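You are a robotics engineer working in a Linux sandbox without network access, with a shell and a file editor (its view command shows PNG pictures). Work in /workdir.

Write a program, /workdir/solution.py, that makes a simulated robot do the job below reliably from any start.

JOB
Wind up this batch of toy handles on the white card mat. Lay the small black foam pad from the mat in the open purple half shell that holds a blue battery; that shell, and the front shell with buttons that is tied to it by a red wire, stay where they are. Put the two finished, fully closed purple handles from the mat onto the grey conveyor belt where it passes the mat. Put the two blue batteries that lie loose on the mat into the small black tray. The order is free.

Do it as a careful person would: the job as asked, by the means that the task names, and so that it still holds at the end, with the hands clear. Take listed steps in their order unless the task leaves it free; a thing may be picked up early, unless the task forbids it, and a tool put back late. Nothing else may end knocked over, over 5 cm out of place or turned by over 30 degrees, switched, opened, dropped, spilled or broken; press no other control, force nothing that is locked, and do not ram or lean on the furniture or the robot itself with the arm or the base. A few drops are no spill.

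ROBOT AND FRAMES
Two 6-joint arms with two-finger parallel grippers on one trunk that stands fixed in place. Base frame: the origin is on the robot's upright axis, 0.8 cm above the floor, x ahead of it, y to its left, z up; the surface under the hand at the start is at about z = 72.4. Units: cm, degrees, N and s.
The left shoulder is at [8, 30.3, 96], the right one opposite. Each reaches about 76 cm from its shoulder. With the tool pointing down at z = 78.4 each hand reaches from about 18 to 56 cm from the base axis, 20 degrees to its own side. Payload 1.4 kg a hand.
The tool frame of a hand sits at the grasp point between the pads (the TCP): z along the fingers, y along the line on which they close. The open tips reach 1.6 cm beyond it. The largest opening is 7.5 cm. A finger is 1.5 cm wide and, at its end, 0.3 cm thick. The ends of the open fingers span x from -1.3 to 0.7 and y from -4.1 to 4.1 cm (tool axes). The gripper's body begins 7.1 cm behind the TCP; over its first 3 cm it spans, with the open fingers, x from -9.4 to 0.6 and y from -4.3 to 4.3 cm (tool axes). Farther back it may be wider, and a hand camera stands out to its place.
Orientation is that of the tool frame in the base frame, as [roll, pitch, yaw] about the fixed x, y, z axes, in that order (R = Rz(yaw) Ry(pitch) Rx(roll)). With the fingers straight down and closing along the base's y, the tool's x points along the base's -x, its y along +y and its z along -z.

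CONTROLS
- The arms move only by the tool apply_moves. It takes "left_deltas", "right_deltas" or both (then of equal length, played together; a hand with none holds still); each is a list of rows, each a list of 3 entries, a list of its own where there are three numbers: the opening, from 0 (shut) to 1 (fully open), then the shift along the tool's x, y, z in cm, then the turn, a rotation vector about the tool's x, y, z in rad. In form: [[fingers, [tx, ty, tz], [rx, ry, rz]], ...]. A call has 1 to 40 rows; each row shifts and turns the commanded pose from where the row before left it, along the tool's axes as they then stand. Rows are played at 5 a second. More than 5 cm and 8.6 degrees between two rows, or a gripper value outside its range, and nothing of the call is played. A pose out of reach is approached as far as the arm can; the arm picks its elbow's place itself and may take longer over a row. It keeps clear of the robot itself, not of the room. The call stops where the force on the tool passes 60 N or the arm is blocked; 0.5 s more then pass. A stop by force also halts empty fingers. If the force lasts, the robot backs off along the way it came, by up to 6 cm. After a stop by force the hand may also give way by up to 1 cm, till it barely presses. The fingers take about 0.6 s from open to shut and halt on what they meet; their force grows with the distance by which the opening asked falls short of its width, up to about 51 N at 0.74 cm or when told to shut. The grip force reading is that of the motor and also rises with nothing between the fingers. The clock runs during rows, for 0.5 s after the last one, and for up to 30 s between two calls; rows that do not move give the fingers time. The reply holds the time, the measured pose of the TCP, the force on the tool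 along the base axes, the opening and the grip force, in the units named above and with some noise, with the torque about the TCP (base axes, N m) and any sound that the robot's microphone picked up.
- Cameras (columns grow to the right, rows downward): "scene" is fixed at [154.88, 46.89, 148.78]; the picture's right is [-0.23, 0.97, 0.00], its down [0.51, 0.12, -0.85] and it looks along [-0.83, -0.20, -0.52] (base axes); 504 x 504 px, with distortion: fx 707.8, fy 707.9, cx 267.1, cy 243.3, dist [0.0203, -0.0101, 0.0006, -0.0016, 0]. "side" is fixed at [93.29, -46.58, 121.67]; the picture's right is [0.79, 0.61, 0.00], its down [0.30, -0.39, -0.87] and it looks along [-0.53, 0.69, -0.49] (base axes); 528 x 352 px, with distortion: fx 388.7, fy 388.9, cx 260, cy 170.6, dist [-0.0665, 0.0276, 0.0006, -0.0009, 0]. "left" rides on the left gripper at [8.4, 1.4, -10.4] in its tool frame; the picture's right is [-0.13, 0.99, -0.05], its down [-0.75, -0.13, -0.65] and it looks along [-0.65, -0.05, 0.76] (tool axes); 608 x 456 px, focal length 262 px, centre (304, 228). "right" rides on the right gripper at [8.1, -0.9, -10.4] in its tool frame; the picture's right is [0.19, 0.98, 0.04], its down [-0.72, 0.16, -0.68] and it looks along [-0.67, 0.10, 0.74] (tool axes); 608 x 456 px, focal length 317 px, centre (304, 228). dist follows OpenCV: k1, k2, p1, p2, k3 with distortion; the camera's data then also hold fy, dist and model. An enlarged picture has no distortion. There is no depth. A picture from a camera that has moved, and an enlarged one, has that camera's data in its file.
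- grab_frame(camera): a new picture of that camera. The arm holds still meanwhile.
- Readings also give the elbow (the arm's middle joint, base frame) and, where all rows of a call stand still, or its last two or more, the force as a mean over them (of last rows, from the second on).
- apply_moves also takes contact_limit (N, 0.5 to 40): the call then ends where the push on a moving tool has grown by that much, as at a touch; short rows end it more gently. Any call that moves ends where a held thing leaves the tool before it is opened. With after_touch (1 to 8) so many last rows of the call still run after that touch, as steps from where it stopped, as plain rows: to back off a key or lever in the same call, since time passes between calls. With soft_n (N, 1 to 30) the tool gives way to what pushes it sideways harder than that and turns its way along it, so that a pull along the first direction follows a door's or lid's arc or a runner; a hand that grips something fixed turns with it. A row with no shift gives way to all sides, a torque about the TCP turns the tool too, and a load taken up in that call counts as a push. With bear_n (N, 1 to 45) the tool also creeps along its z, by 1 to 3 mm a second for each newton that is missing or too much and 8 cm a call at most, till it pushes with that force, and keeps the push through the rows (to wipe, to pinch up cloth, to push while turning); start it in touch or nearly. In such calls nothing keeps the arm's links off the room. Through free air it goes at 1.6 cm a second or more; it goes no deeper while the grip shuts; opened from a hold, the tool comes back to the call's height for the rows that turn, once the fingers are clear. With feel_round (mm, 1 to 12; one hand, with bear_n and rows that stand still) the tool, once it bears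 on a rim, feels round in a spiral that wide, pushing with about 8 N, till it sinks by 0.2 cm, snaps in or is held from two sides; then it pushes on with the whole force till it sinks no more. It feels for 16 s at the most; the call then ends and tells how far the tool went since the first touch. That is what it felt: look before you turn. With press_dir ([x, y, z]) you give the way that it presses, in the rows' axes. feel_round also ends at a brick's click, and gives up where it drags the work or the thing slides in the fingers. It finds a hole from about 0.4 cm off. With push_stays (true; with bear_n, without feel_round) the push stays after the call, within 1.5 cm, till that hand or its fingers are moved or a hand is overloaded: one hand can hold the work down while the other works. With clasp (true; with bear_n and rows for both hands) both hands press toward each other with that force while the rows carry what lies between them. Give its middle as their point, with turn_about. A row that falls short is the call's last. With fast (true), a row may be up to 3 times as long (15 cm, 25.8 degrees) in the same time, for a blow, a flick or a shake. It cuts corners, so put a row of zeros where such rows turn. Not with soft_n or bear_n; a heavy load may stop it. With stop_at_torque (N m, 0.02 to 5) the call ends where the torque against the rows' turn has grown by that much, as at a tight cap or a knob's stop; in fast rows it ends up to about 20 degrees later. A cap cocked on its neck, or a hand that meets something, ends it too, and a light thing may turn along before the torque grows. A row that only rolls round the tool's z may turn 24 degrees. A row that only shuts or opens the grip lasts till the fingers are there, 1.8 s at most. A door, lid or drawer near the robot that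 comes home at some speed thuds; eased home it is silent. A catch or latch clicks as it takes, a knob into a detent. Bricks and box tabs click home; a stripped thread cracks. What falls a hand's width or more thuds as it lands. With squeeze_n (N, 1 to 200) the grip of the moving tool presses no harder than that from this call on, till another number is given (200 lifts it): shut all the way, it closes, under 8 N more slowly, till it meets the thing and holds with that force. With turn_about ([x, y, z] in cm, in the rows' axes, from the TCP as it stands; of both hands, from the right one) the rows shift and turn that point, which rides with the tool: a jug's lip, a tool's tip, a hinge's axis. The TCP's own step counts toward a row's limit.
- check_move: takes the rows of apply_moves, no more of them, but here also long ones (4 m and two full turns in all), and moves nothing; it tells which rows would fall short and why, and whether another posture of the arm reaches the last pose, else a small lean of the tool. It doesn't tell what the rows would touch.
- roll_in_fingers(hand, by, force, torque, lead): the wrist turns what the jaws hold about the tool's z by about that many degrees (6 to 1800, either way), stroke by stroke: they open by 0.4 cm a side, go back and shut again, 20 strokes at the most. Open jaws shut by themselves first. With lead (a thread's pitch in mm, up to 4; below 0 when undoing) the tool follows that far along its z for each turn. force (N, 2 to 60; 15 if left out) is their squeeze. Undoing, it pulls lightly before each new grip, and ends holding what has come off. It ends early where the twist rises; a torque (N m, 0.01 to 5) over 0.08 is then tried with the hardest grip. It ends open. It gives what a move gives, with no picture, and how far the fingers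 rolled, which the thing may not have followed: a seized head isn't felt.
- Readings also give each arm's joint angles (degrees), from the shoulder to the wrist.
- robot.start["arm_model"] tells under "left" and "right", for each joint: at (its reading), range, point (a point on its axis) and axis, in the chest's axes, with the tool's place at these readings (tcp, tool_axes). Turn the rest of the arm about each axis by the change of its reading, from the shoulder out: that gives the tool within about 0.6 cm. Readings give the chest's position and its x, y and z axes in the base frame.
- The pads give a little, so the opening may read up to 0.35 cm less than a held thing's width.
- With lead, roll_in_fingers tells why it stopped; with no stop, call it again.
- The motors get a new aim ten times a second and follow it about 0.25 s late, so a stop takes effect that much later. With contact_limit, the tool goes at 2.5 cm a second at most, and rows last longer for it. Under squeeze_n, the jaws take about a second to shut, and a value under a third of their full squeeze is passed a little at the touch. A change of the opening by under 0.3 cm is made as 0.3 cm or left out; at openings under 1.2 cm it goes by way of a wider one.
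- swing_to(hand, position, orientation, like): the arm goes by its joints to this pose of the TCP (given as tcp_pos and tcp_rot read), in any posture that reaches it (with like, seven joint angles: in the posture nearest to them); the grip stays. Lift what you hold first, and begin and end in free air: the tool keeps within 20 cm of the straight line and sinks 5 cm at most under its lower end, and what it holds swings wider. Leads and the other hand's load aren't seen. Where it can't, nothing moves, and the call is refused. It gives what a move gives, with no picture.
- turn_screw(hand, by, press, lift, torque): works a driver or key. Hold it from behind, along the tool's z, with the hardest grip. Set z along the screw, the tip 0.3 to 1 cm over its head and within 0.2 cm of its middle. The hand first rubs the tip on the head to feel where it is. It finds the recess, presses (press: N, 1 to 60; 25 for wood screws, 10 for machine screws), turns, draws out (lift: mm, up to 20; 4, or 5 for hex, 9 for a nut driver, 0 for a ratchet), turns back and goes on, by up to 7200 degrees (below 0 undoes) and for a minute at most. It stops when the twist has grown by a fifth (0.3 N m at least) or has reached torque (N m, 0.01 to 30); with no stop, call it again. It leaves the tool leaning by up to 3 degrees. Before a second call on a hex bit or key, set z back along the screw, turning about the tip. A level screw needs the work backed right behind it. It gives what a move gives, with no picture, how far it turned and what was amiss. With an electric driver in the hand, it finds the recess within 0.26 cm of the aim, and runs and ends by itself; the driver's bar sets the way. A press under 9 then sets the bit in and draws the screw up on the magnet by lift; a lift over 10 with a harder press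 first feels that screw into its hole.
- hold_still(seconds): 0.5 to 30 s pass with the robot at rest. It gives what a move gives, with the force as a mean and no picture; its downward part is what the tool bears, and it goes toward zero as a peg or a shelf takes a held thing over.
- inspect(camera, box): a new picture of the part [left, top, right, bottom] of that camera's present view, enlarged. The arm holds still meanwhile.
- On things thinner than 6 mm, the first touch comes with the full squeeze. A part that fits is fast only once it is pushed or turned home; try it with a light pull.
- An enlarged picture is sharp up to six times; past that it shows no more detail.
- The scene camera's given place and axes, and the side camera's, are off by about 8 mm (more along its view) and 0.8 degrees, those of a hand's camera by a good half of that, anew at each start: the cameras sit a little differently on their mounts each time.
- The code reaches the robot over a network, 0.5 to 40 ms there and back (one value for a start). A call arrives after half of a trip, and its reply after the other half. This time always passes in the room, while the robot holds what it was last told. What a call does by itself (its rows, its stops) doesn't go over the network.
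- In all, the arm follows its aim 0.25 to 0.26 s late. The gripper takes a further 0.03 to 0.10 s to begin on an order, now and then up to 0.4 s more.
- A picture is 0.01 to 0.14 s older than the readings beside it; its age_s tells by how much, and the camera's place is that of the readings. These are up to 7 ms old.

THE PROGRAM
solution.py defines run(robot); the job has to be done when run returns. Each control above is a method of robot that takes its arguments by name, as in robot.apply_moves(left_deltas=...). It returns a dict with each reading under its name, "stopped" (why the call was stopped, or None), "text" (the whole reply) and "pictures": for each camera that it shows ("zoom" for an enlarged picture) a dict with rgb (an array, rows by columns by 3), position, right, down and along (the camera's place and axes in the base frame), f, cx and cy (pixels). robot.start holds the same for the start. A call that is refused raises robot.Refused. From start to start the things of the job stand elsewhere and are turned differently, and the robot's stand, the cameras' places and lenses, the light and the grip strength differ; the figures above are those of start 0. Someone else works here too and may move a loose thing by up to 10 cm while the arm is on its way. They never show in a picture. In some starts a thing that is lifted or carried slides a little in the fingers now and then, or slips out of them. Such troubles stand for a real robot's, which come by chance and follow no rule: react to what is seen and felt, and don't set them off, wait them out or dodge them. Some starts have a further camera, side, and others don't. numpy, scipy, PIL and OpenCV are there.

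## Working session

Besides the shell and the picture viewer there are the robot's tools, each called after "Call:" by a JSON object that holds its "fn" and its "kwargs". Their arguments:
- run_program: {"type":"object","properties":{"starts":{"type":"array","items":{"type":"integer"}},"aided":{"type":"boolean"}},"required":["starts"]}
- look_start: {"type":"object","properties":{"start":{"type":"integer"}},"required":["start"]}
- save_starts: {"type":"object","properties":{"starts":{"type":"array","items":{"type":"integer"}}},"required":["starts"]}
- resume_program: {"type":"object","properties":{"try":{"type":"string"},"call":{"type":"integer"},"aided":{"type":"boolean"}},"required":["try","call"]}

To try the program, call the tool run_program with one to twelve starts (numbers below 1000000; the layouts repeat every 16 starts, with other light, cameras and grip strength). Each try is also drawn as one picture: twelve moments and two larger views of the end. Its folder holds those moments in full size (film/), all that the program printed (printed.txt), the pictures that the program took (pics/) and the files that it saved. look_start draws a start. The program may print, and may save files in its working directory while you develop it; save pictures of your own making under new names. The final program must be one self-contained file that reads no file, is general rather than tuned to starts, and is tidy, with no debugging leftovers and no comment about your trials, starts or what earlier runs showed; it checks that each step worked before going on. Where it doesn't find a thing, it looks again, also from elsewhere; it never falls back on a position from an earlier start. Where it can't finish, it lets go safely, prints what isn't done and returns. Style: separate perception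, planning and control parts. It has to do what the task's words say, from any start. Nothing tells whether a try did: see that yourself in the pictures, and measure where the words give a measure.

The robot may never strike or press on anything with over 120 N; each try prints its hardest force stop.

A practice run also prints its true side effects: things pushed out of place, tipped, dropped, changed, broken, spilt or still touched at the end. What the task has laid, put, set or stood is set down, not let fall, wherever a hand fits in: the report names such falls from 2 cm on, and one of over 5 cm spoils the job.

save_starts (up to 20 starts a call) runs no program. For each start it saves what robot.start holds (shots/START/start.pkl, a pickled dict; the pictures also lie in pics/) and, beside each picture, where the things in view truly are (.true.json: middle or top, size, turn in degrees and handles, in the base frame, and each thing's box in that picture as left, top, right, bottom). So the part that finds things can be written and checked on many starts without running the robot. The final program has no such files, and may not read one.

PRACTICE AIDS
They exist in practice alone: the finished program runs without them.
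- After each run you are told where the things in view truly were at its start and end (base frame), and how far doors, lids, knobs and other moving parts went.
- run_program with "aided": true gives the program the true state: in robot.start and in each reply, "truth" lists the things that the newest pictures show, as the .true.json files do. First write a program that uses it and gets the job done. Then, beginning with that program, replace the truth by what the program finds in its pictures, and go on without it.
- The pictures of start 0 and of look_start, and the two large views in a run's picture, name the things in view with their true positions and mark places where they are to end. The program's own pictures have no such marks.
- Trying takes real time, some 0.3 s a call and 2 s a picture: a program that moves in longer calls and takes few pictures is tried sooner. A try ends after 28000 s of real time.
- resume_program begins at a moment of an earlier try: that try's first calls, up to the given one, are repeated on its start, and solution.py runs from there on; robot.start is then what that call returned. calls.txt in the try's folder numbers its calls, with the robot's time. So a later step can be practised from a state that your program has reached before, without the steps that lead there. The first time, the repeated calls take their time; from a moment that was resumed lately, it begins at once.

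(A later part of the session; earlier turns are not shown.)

Call:
{"fn": "run_program", "kwargs": {"starts": [46,38,51,26,28,31], "aided": true}}

```text
start 46: the program ran to its end; ended at 271 s after 168 calls; force stops 0; side effects: none; picture: runs/017_start46/film.png
truly, at the start (base frame, cm): foam pad middle [50.6, 37.5, 84.1]; toy handle number one middle [47.8, 24.0, 84.3], turned -77.0 degrees; finished handle number twelve middle [33.4, 17.3, 85.4], turned -173.0 degrees; conveyor belt top [81.9, 25.1, 83.3], turned -85.0 degrees; finished handle number fourteen middle [61.5, 13.2, 85.4], turned 177.0 degrees; spare battery middle [41.9, 6.7, 84.3], turned 106.0 degrees; small parts tray top [50.4, -6.9, 83.6], turned -89.0 degrees; spare battery middle [53.0, 10.5, 84.3], turned 92.0 degrees; spare back shell middle [47.5, -26.7, 84.4], turned 97.0 degrees; shell tray middle [49.0, -28.5, 85.8], turned -83.0 degrees; spare back shell middle [48.2, -35.3, 84.4], turned 96.0 degrees; cracked back shell middle [50.5, -30.8, 84.4], turned -83.0 degrees; spare back shell middle [49.8, -22.1, 84.4], turned -83.0 degrees; finished handle number twelve minus button middle [33.1, 19.5, 87.1], slid to -0.0 (shut 0.0, open 0.1); finished handle number twelve plus button middle [33.3, 18.1, 87.2], slid to -0.0 (shut 0.0, open 0.1); finished handle number twelve mode button middle [33.5, 16.7, 87.3], slid to -0.0 (shut 0.0, open 0.1)
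truly, at the end (base frame, cm): foam pad middle [43.7, 22.9, 85.3]; toy handle number one middle [47.8, 24.0, 84.3], turned -76.0 degrees; finished handle number twelve middle [71.9, 15.6, 85.1], turned -175.0 degrees; conveyor belt top [81.9, 25.1, 83.3], turned -85.0 degrees; finished handle number fourteen middle [72.1, 37.2, 85.1], turned -173.0 degrees; spare battery middle [52.3, -6.3, 84.4], turned 80.0 degrees; small parts tray top [50.4, -6.9, 83.6], turned -89.0 degrees; spare battery middle [47.7, -7.5, 84.4], turned 55.0 degrees; flat strip of tape middle [31.1, 52.1, 83.6], turned -100.0 degrees; flat strip of tape middle [29.5, 28.6, 83.6], turned -53.0 degrees; spare back shell middle [48.2, -35.3, 84.4], turned 96.0 degrees; start button middle [55.6, -47.3, 90.6], slid to -0.0 (shut 0.0, open 0.4); stop button middle [55.9, -51.6, 90.6], slid to -0.0 (shut 0.0, open 0.4); shell tray middle [49.0, -28.5, 85.8], turned -83.0 degrees; cracked back shell middle [50.5, -30.8, 84.4], turned -83.0 degrees; spare back shell middle [47.5, -26.7, 84.4], turned 97.0 degrees
truly, parts that move: finished handle number twelve minus button slides from 0 (shut) to 1 (open) mm: -0 at the start, -0 to -0 on the way, -0 at the end; finished handle number twelve plus button slides from 0 (shut) to 1 (open) mm: -0 at the start, -0 to -0 on the way, -0 at the end; finished handle number twelve mode button slides from 0 (shut) to 1 (open) mm: -0 at the start, -0 to -0 on the way, -0 at the end; start button slides from 0 (shut) to 4 (open) mm: -0 at the start, -0 to -0 on the way, -0 at the end; stop button slides from 0 (shut) to 4 (open) mm: -0 at the start, -0 to -0 on the way, -0 at the end; finished handle number twelve power button slides from 0 (shut) to 1 (open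) mm: -0 at the start, -0 to -0 on the way, -0 at the end; toy handle number one minus button slides from 0 (shut) to 1 (open) mm: -0 at the start, -0 to -0 on the way, -0 at the end; toy handle number one plus button slides from 0 (shut) to 1 (open) mm: -0 at the start, -0 to -0 on the way, -0 at the end

start 38: the program ran to its end; ended at 295 s after 182 calls; force stops 0; side effects: none; picture: runs/017_start38/film.png
truly, at the start (base frame, cm): foam pad middle [47.9, 21.6, 81.7]; toy handle number one middle [45.1, 8.7, 81.9], turned -77.0 degrees; finished handle number twelve middle [59.5, -5.3, 82.9], turned 5.0 degrees; conveyor belt top [77.8, 9.5, 80.9], turned -86.0 degrees; finished handle number fourteen middle [32.5, -3.9, 82.9], turned 5.0 degrees; spare battery middle [44.5, -9.2, 81.8], turned 121.0 degrees; small parts tray top [49.4, -21.0, 81.2], turned 95.0 degrees; spare battery middle [54.0, -6.0, 81.8], turned 170.0 degrees; finished handle number fourteen minus button middle [32.7, -6.0, 84.6], slid to -0.0 (shut 0.0, open 0.1); finished handle number fourteen plus button middle [32.6, -4.6, 84.7], slid to -0.0 (shut 0.0, open 0.1); finished handle number fourteen mode button middle [32.5, -3.3, 84.8], slid to -0.0 (shut 0.0, open 0.1); finished handle number fourteen power button middle [32.3, -1.7, 84.9], slid to -0.0 (shut 0.0, open 0.1); crumpled wad of tape middle [31.2, -15.2, 81.2], turned -11.0 degrees; crumpled wad of tape middle [34.9, -15.3, 81.3], turned -124.0 degrees; flat strip of tape middle [27.6, 13.2, 81.2], turned -54.0 degrees; toy handle number one minus button middle [43.2, 3.8, 83.3], slid to -0.0 (shut 0.0, open 0.1)
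truly, at the end (base frame, cm): foam pad middle [40.8, 7.7, 83.0]; toy handle number one middle [45.1, 8.7, 81.9], turned -77.0 degrees; finished handle number twelve middle [69.6, -2.4, 82.6], turned 5.0 degrees; conveyor belt top [77.8, 9.5, 80.9], turned -86.0 degrees; finished handle number fourteen middle [71.3, 19.1, 82.6], turned -11.0 degrees; spare battery middle [51.7, -20.8, 81.9], turned 118.0 degrees; small parts tray top [49.4, -21.0, 81.2], turned 95.0 degrees; spare battery middle [46.4, -21.5, 81.9], turned 134.0 degrees; crumpled wad of tape middle [28.9, 38.7, 86.4], turned -14.0 degrees; flat strip of tape middle [29.3, 35.8, 81.2], turned -101.0 degrees; foam tray middle [42.1, 52.0, 83.6], turned -83.0 degrees; spare back shell middle [44.4, -40.7, 81.9], turned 91.0 degrees; spare back shell middle [44.4, -49.0, 81.9], turned 91.0 degrees; shell tray middle [45.7, -42.6, 83.3], turned -89.0 degrees; cracked back shell middle [46.9, -44.9, 81.9], turned -89.0 degrees; round parts dish middle [40.8, 64.5, 86.9], turned -86.0 degrees
truly, parts that move: finished handle number fourteen minus button slides from 0 (shut) to 1 (open) mm: -0 at the start, -0 to -0 on the way, -0 at the end; finished handle number fourteen plus button slides from 0 (shut) to 1 (open) mm: -0 at the start, -0 to -0 on the way, -0 at the end; finished handle number fourteen mode button slides from 0 (shut) to 1 (open) mm: -0 at the start, -0 to -0 on the way, -0 at the end; finished handle number fourteen power button slides from 0 (shut) to 1 (open) mm: -0 at the start, -0 to -0 on the way, -0 at the end; toy handle number one minus button slides from 0 (shut) to 1 (open) mm: -0 at the start, -0 to -0 on the way, -0 at the end; toy handle number one plus button slides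 from 0 (shut) to 1 (open) mm: -0 at the start, -0 to -0 on the way, -0 at the end; toy handle number one mode button slides from 0 (shut) to 1 (open) mm: -0 at the start, -0 to -0 on the way, -0 at the end; toy handle number one power button slides from 0 (shut) to 1 (open) mm: -0 at the start, -0 to -0 on the way, -0 at the end

start 51: the program ran to its end; ended at 309 s after 174 calls; force stops 0; side effects: none; picture: runs/017_start51/film.png
truly, at the start (base frame, cm): foam pad middle [42.4, 31.4, 72.3]; toy handle number one middle [39.0, 20.0, 72.5], turned -82.0 degrees; finished handle number twelve middle [25.5, 14.8, 73.4], turned 11.0 degrees; conveyor belt top [68.2, 18.4, 71.6], turned -90.0 degrees; finished handle number fourteen middle [51.4, 8.7, 73.4], turned -4.0 degrees; spare battery middle [34.3, 8.5, 72.5], turned -24.0 degrees; small parts tray top [40.9, -6.3, 71.9], turned -89.0 degrees; spare battery middle [33.8, 2.8, 72.5], turned -51.0 degrees; small parts tray middle [40.9, -6.3, 72.5], turned -89.0 degrees; crumpled wad of tape middle [28.1, -0.6, 72.0], turned -128.0 degrees; wire tool rest middle [41.7, -13.7, 74.3], turned -88.0 degrees; crumpled wad of tape middle [24.8, -0.3, 71.9], turned -15.0 degrees; spare back shell middle [38.5, -20.6, 72.6], turned -97.0 degrees; spare back shell middle [35.7, -23.9, 72.6], turned 83.0 degrees; finished handle number twelve minus button middle [25.9, 13.0, 74.9], slid to -0.0 (shut 0.0, open 0.1); finished handle number twelve plus button middle [25.7, 14.2, 75.0], slid to -0.0 (shut 0.0, open 0.1)
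truly, at the end (base frame, cm): foam pad middle [35.0, 19.6, 73.4]; toy handle number one middle [38.9, 20.0, 72.5], turned -82.0 degrees; finished handle number twelve middle [69.6, 27.9, 73.2], turned 157.0 degrees; conveyor belt top [68.2, 18.4, 71.6], turned -90.0 degrees; finished handle number fourteen middle [60.9, 9.6, 73.2], turned 0.0 degrees; spare battery middle [38.2, -6.4, 72.5], turned -54.0 degrees; small parts tray top [40.9, -6.3, 71.9], turned -89.0 degrees; spare battery middle [43.4, -6.4, 72.5], turned -65.0 degrees; crumpled wad of tape middle [26.6, 48.0, 76.6], turned -18.0 degrees; stop button middle [40.3, -45.4, 77.9], slid to -0.0 (shut 0.0, open 0.4); start button middle [40.3, -41.7, 77.9], slid to -0.0 (shut 0.0, open 0.4); speed dial middle [40.2, -50.5, 78.4], turned to 0.0 degrees (shut -90.0, open 90.0); direction switch middle [40.2, -55.1, 78.4], turned to -30.0 degrees (shut -30.0, open 30.0); reset button middle [44.9, -48.7, 77.9], slid to -0.0 (shut 0.0, open 0.4); main switch middle [40.1, -59.7, 78.4], turned to 45.0 degrees (shut -45.0, open 45.0); flat strip of tape middle [26.7, 45.4, 71.9], turned -105.0 degrees
truly, parts that move: finished handle number twelve minus button slides from 0 (shut) to 1 (open) mm: -0 at the start, -0 to -0 on the way, -0 at the end; finished handle number twelve plus button slides from 0 (shut) to 1 (open) mm: -0 at the start, -0 to -0 on the way, -0 at the end; stop button slides from 0 (shut) to 4 (open) mm: -0 at the start, -0 to -0 on the way, -0 at the end; start button slides from 0 (shut) to 4 (open) mm: -0 at the start, -0 to -0 on the way, -0 at the end; toy handle number one power button slides from 0 (shut) to 1 (open) mm: -0 at the start, -0 to -0 on the way, -0 at the end;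 toy handle number one mode button slides from 0 (shut) to 1 (open) mm: -0 at the start, -0 to -0 on the way, -0 at the end; toy handle number one plus button slides from 0 (shut) to 1 (open) mm: -0 at the start, -0 to -0 on the way, -0 at the end; toy handle number one minus button slides from 0 (shut) to 1 (open) mm: -0 at the start, -0 to -0 on the way, -0 at the end
Looking again: the handle isn't where it was expected.

start 26: the program ran to its end; ended at 263 s after 155 calls; force stops 0; side effects: none; picture: runs/017_start26/film.png
truly, at the start (base frame, cm): foam pad middle [40.9, 29.8, 73.8]; toy handle number one middle [37.3, 18.4, 74.0], turned -82.0 degrees; finished handle number twelve middle [50.1, 12.8, 74.9], turned 169.0 degrees; conveyor belt top [66.8, 16.4, 73.0], turned -91.0 degrees; finished handle number fourteen middle [24.1, 10.5, 74.9], turned 0.0 degrees; spare battery middle [30.9, -0.7, 73.9], turned 48.0 degrees; small parts tray top [38.7, -7.9, 73.3], turned -93.0 degrees; spare battery middle [37.3, 1.9, 73.9], turned 146.0 degrees; small parts tray middle [38.7, -7.9, 74.0], turned -93.0 degrees; wire tool rest middle [39.1, -15.6, 75.4], turned -89.0 degrees; crumpled wad of tape middle [26.1, -2.2, 73.4], turned -129.0 degrees; crumpled wad of tape middle [22.8, -1.8, 73.3], turned -16.0 degrees; spare back shell middle [36.6, -22.5, 74.0], turned -96.0 degrees; finished handle number fourteen minus button middle [24.1, 8.7, 76.4], slid to -0.0 (shut 0.0, open 0.1); finished handle number fourteen plus button middle [24.1, 9.9, 76.5], slid to -0.0 (shut 0.0, open 0.1); spare back shell middle [33.8, -25.9, 74.0], turned 84.0 degrees
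truly, at the end (base frame, cm): foam pad middle [33.3, 17.7, 74.9]; toy handle number one middle [37.3, 18.4, 74.0], turned -82.0 degrees; finished handle number twelve middle [59.3, 6.8, 74.6], turned 179.0 degrees; conveyor belt top [66.8, 16.4, 73.0], turned -91.0 degrees; finished handle number fourteen middle [59.3, 26.6, 74.6], turned 178.0 degrees; spare battery middle [36.8, -7.0, 74.0], turned 104.0 degrees; small parts tray top [38.7, -7.9, 73.3], turned -93.0 degrees; spare battery middle [41.0, -8.0, 74.0], turned 114.0 degrees; crumpled wad of tape middle [25.2, 46.7, 78.0], turned -19.0 degrees; start button middle [37.8, -43.8, 79.4], slid to -0.0 (shut 0.0, open 0.4); stop button middle [37.7, -47.5, 79.4], slid to -0.0 (shut 0.0, open 0.4); speed dial middle [37.6, -52.6, 79.9], turned to 0.0 degrees (shut -90.0, open 90.0); direction switch middle [37.5, -57.2, 79.9], turned to -30.0 degrees (shut -30.0, open 30.0); reset button middle [42.4, -50.8, 79.4], slid to -0.0 (shut 0.0, open 0.4); flat strip of tape middle [25.3, 44.1, 73.3], turned -106.0 degrees; main switch middle [37.4, -61.8, 79.9], turned to 45.0 degrees (shut -45.0, open 45.0)
truly, parts that move: finished handle number fourteen minus button slides from 0 (shut) to 1 (open) mm: -0 at the start, -0 to -0 on the way, -0 at the end; finished handle number fourteen plus button slides from 0 (shut) to 1 (open) mm: -0 at the start, -0 to -0 on the way, -0 at the end; start button slides from 0 (shut) to 4 (open) mm: -0 at the start, -0 to -0 on the way, -0 at the end; stop button slides from 0 (shut) to 4 (open) mm: -0 at the start, -0 to -0 on the way, -0 at the end; speed dial turns from -90 (shut) to 90 (open) degrees: 0 at the start, 0 to 0 on the way, 0 at the end; direction switch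 turns from -30 (shut) to 30 (open) degrees: -30 at the start, -30 to -30 on the way, -30 at the end; reset button slides from 0 (shut) to 4 (open) mm: -0 at the start, -0 to -0 on the way, -0 at the end; main switch turns from -45 (shut) to 45 (open) degrees: 45 at the start, 45 to 45 on the way, 45 at the end

start 28: the program ran to its end; ended at 387 s after 230 calls; force stops 0; side effects: none; picture: runs/017_start28/film.png
truly, at the start (base frame, cm): foam pad middle [47.8, 37.8, 82.9]; toy handle number one middle [44.6, 24.5, 83.1], turned -79.0 degrees; finished handle number twelve middle [58.0, 15.0, 84.1], turned 171.0 degrees; conveyor belt top [78.4, 24.4, 82.0], turned -88.0 degrees; finished handle number fourteen middle [30.3, 16.1, 84.1], turned 3.0 degrees; spare battery middle [40.0, 2.8, 83.0], turned -103.0 degrees; small parts tray top [47.0, -6.5, 82.3], turned -85.0 degrees; spare battery middle [42.8, 12.1, 83.0], turned -97.0 degrees; finished handle number fourteen power button middle [30.2, 18.4, 86.2], slid to -0.0 (shut 0.0, open 0.1); finished handle number fourteen mode button middle [30.3, 16.8, 86.1], slid to -0.0 (shut 0.0, open 0.1); finished handle number fourteen plus button middle [30.3, 15.4, 86.0], slid to -0.0 (shut 0.0, open 0.1); flat strip of tape middle [26.6, 29.8, 82.3], turned -56.0 degrees; crumpled wad of tape middle [29.4, 0.3, 82.4], turned -13.0 degrees; finished handle number fourteen minus button middle [30.4, 13.9, 85.8], slid to -0.0 (shut 0.0, open 0.1); crumpled wad of tape middle [33.3, 0.1, 82.4], turned -126.0 degrees; toy handle number one minus button middle [42.4, 19.6, 84.5], slid to -0.0 (shut 0.0, open 0.1)
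truly, at the end (base frame, cm): foam pad middle [39.4, 23.6, 84.3]; toy handle number one middle [44.6, 24.5, 83.1], turned -79.0 degrees; finished handle number twelve middle [69.3, 36.4, 83.8], turned -177.0 degrees; conveyor belt top [78.4, 24.4, 82.0], turned -88.0 degrees; finished handle number fourteen middle [74.0, 16.1, 83.9], turned 174.0 degrees; spare battery middle [50.8, -8.1, 83.9], turned -78.0 degrees; small parts tray top [46.9, -6.7, 82.3], turned -86.0 degrees; spare battery middle [47.5, -6.7, 83.1], turned 99.0 degrees; crumpled wad of tape middle [28.7, 56.0, 87.7], turned -16.0 degrees; flat strip of tape middle [29.0, 53.0, 82.3], turned -103.0 degrees; start button middle [49.7, -46.5, 89.3], slid to -0.0 (shut 0.0, open 0.4); flat strip of tape middle [26.6, 29.8, 82.3], turned -56.0 degrees; spare back shell middle [42.8, -34.9, 83.1], turned 91.0 degrees; speed dial middle [50.1, -56.6, 89.9], turned to 0.0 degrees (shut -90.0, open 90.0); cracked back shell middle [45.5, -30.6, 83.1], turned -88.0 degrees; shell tray middle [44.2, -28.3, 84.5], turned -88.0 degrees
truly, parts that move: finished handle number fourteen power button slides from 0 (shut) to 1 (open) mm: -0 at the start, -0 to -0 on the way, -0 at the end; finished handle number fourteen mode button slides from 0 (shut) to 1 (open) mm: -0 at the start, -0 to -0 on the way, -0 at the end; finished handle number fourteen plus button slides from 0 (shut) to 1 (open) mm: -0 at the start, -0 to -0 on the way, -0 at the end; finished handle number fourteen minus button slides from 0 (shut) to 1 (open) mm: -0 at the start, -0 to -0 on the way, -0 at the end; toy handle number one minus button slides from 0 (shut) to 1 (open) mm: -0 at the start, -0 to -0 on the way, -0 at the end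; start button slides from 0 (shut) to 4 (open) mm: -0 at the start, -0 to -0 on the way, -0 at the end; speed dial turns from -90 (shut) to 90 (open) degrees: 0 at the start, 0 to 0 on the way, 0 at the end; toy handle number one plus button slides from 0 (shut) to 1 (open) mm: -0 at the start, -0 to -0 on the way, -0 at the end
Looking again: the tray isn't where it was expected.
Looking again: the handle isn't where it was expected.

start 31: the program ran to its end; ended at 269 s after 153 calls; force stops 0; side effects: none; picture: runs/017_start31/film.png
truly, at the start (base frame, cm): foam pad middle [44.6, 37.4, 83.4]; toy handle number one middle [40.6, 24.3, 83.6], turned -82.0 degrees; finished handle number twelve middle [23.6, 12.9, 84.6], turned -3.0 degrees; conveyor belt top [74.3, 22.2, 82.5], turned -91.0 degrees; finished handle number fourteen middle [54.3, 11.8, 84.6], turned -176.0 degrees; spare battery middle [32.6, 8.4, 83.5], turned -164.0 degrees; small parts tray top [42.6, -6.2, 82.8], turned -87.0 degrees; spare battery middle [46.4, 12.0, 83.5], turned -5.0 degrees; cracked back shell middle [38.1, -30.0, 83.6], turned -89.0 degrees; shell tray middle [36.9, -27.7, 85.0], turned -89.0 degrees; spare back shell middle [35.5, -34.2, 83.6], turned 91.0 degrees; spare back shell middle [35.6, -25.7, 83.6], turned 91.0 degrees; spare back shell middle [38.3, -21.4, 83.6], turned -89.0 degrees; wire tool rest middle [43.6, -14.4, 85.6], turned -88.0 degrees; flat strip of tape middle [23.0, 30.6, 82.8], turned -59.0 degrees; card mat top [39.9, 27.6, 82.8], turned -89.0 degrees
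truly, at the end (base frame, cm): foam pad middle [35.7, 23.5, 84.7]; toy handle number one middle [40.6, 24.3, 83.6], turned -82.0 degrees; finished handle number twelve middle [64.8, 34.1, 84.3], turned -179.0 degrees; conveyor belt top [74.3, 22.2, 82.5], turned -91.0 degrees; finished handle number fourteen middle [65.1, 11.9, 84.3], turned -179.0 degrees; spare battery middle [44.7, -6.1, 83.6], turned 120.0 degrees; small parts tray top [42.6, -6.2, 82.8], turned -87.0 degrees; spare battery middle [39.3, -6.5, 83.6], turned -50.0 degrees; crumpled wad of tape middle [26.6, 56.6, 88.2], turned -19.0 degrees; start button middle [41.7, -46.8, 89.8], slid to -0.0 (shut 0.0, open 0.4); stop button middle [41.6, -51.1, 89.8], slid to -0.0 (shut 0.0, open 0.4); flat strip of tape middle [26.7, 53.6, 82.8], turned -106.0 degrees; speed dial middle [41.5, -56.9, 90.3], turned to 0.0 degrees (shut -90.0, open 90.0); spare back shell middle [35.5, -34.2, 83.6], turned 91.0 degrees; flat strip of tape middle [23.0, 30.6, 82.8], turned -59.0 degrees; reset button middle [46.9, -54.9, 89.8], slid to -0.0 (shut 0.0, open 0.4)
truly, parts that move: speed dial turns from -90 (shut) to 90 (open) degrees: 0 at the start, 0 to 0 on the way, 0 at the end; direction switch turns from -30 (shut) to 30 (open) degrees: -30 at the start, -30 to -30 on the way, -30 at the end; toy handle number one minus button slides from 0 (shut) to 1 (open) mm: -0 at the start, -0 to -0 on the way, -0 at the end; toy handle number one plus button slides from 0 (shut) to 1 (open) mm: -0 at the start, -0 to -0 on the way, -0 at the end; toy handle number one mode button slides from 0 (shut) to 1 (open) mm: -0 at the start, -0 to -0 on the way, -0 at the end; toy handle number one power button slides from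 0 (shut) to 1 (open) mm: -0 at the start, -0 to -0 on the way, -0 at the end; finished handle number twelve minus button slides from 0 (shut) to 1 (open) mm: -0 at the start, -0 to -0 on the way, -0 at the end; finished handle number twelve plus button slides from 0 (shut) to 1 (open) mm: -0 at the start, -0 to -0 on the way, -0 at the end
```

```bash
cd /workdir && ls && wc -l src/*.py && ls runs | tail -20
```

```text
ed.py
ev.py
mk.sh
mv.py
pics
runs
sh.py
shots
solution.py
src
start0
t1.py
t10.py
t11.py
t12.py
t13.py
t14.py
t15.py
t16.py
t2.py
t20.py
t21.py
t22.py
t23.py
t24.py
t25.py
t26.py
t27.py
t28.py
t29.py
t3.py
t30.py
t31.py
t4.py
t5.py
t6.py
t7.py
t8.py
t9.py
tk.py
tl.py
view
   209 src/a_geom.py
   219 src/b_view.py
   242 src/c_calib.py
    73 src/collect.py
   404 src/d_things.py
   313 src/e_plan.py
   155 src/f_control.py
   301 src/g_job.py
     1 src/layouts.py
    59 src/z_dev.py
  1976 total
012_start11
013_start13
013_start2
013_start27
013_start4
014_start17
014_start21
014_start22
014_start23
014_start24
014_start25
014_start30
014_start35
016_start39
017_start26
017_start28
017_start31
017_start38
017_start46
017_start51
```

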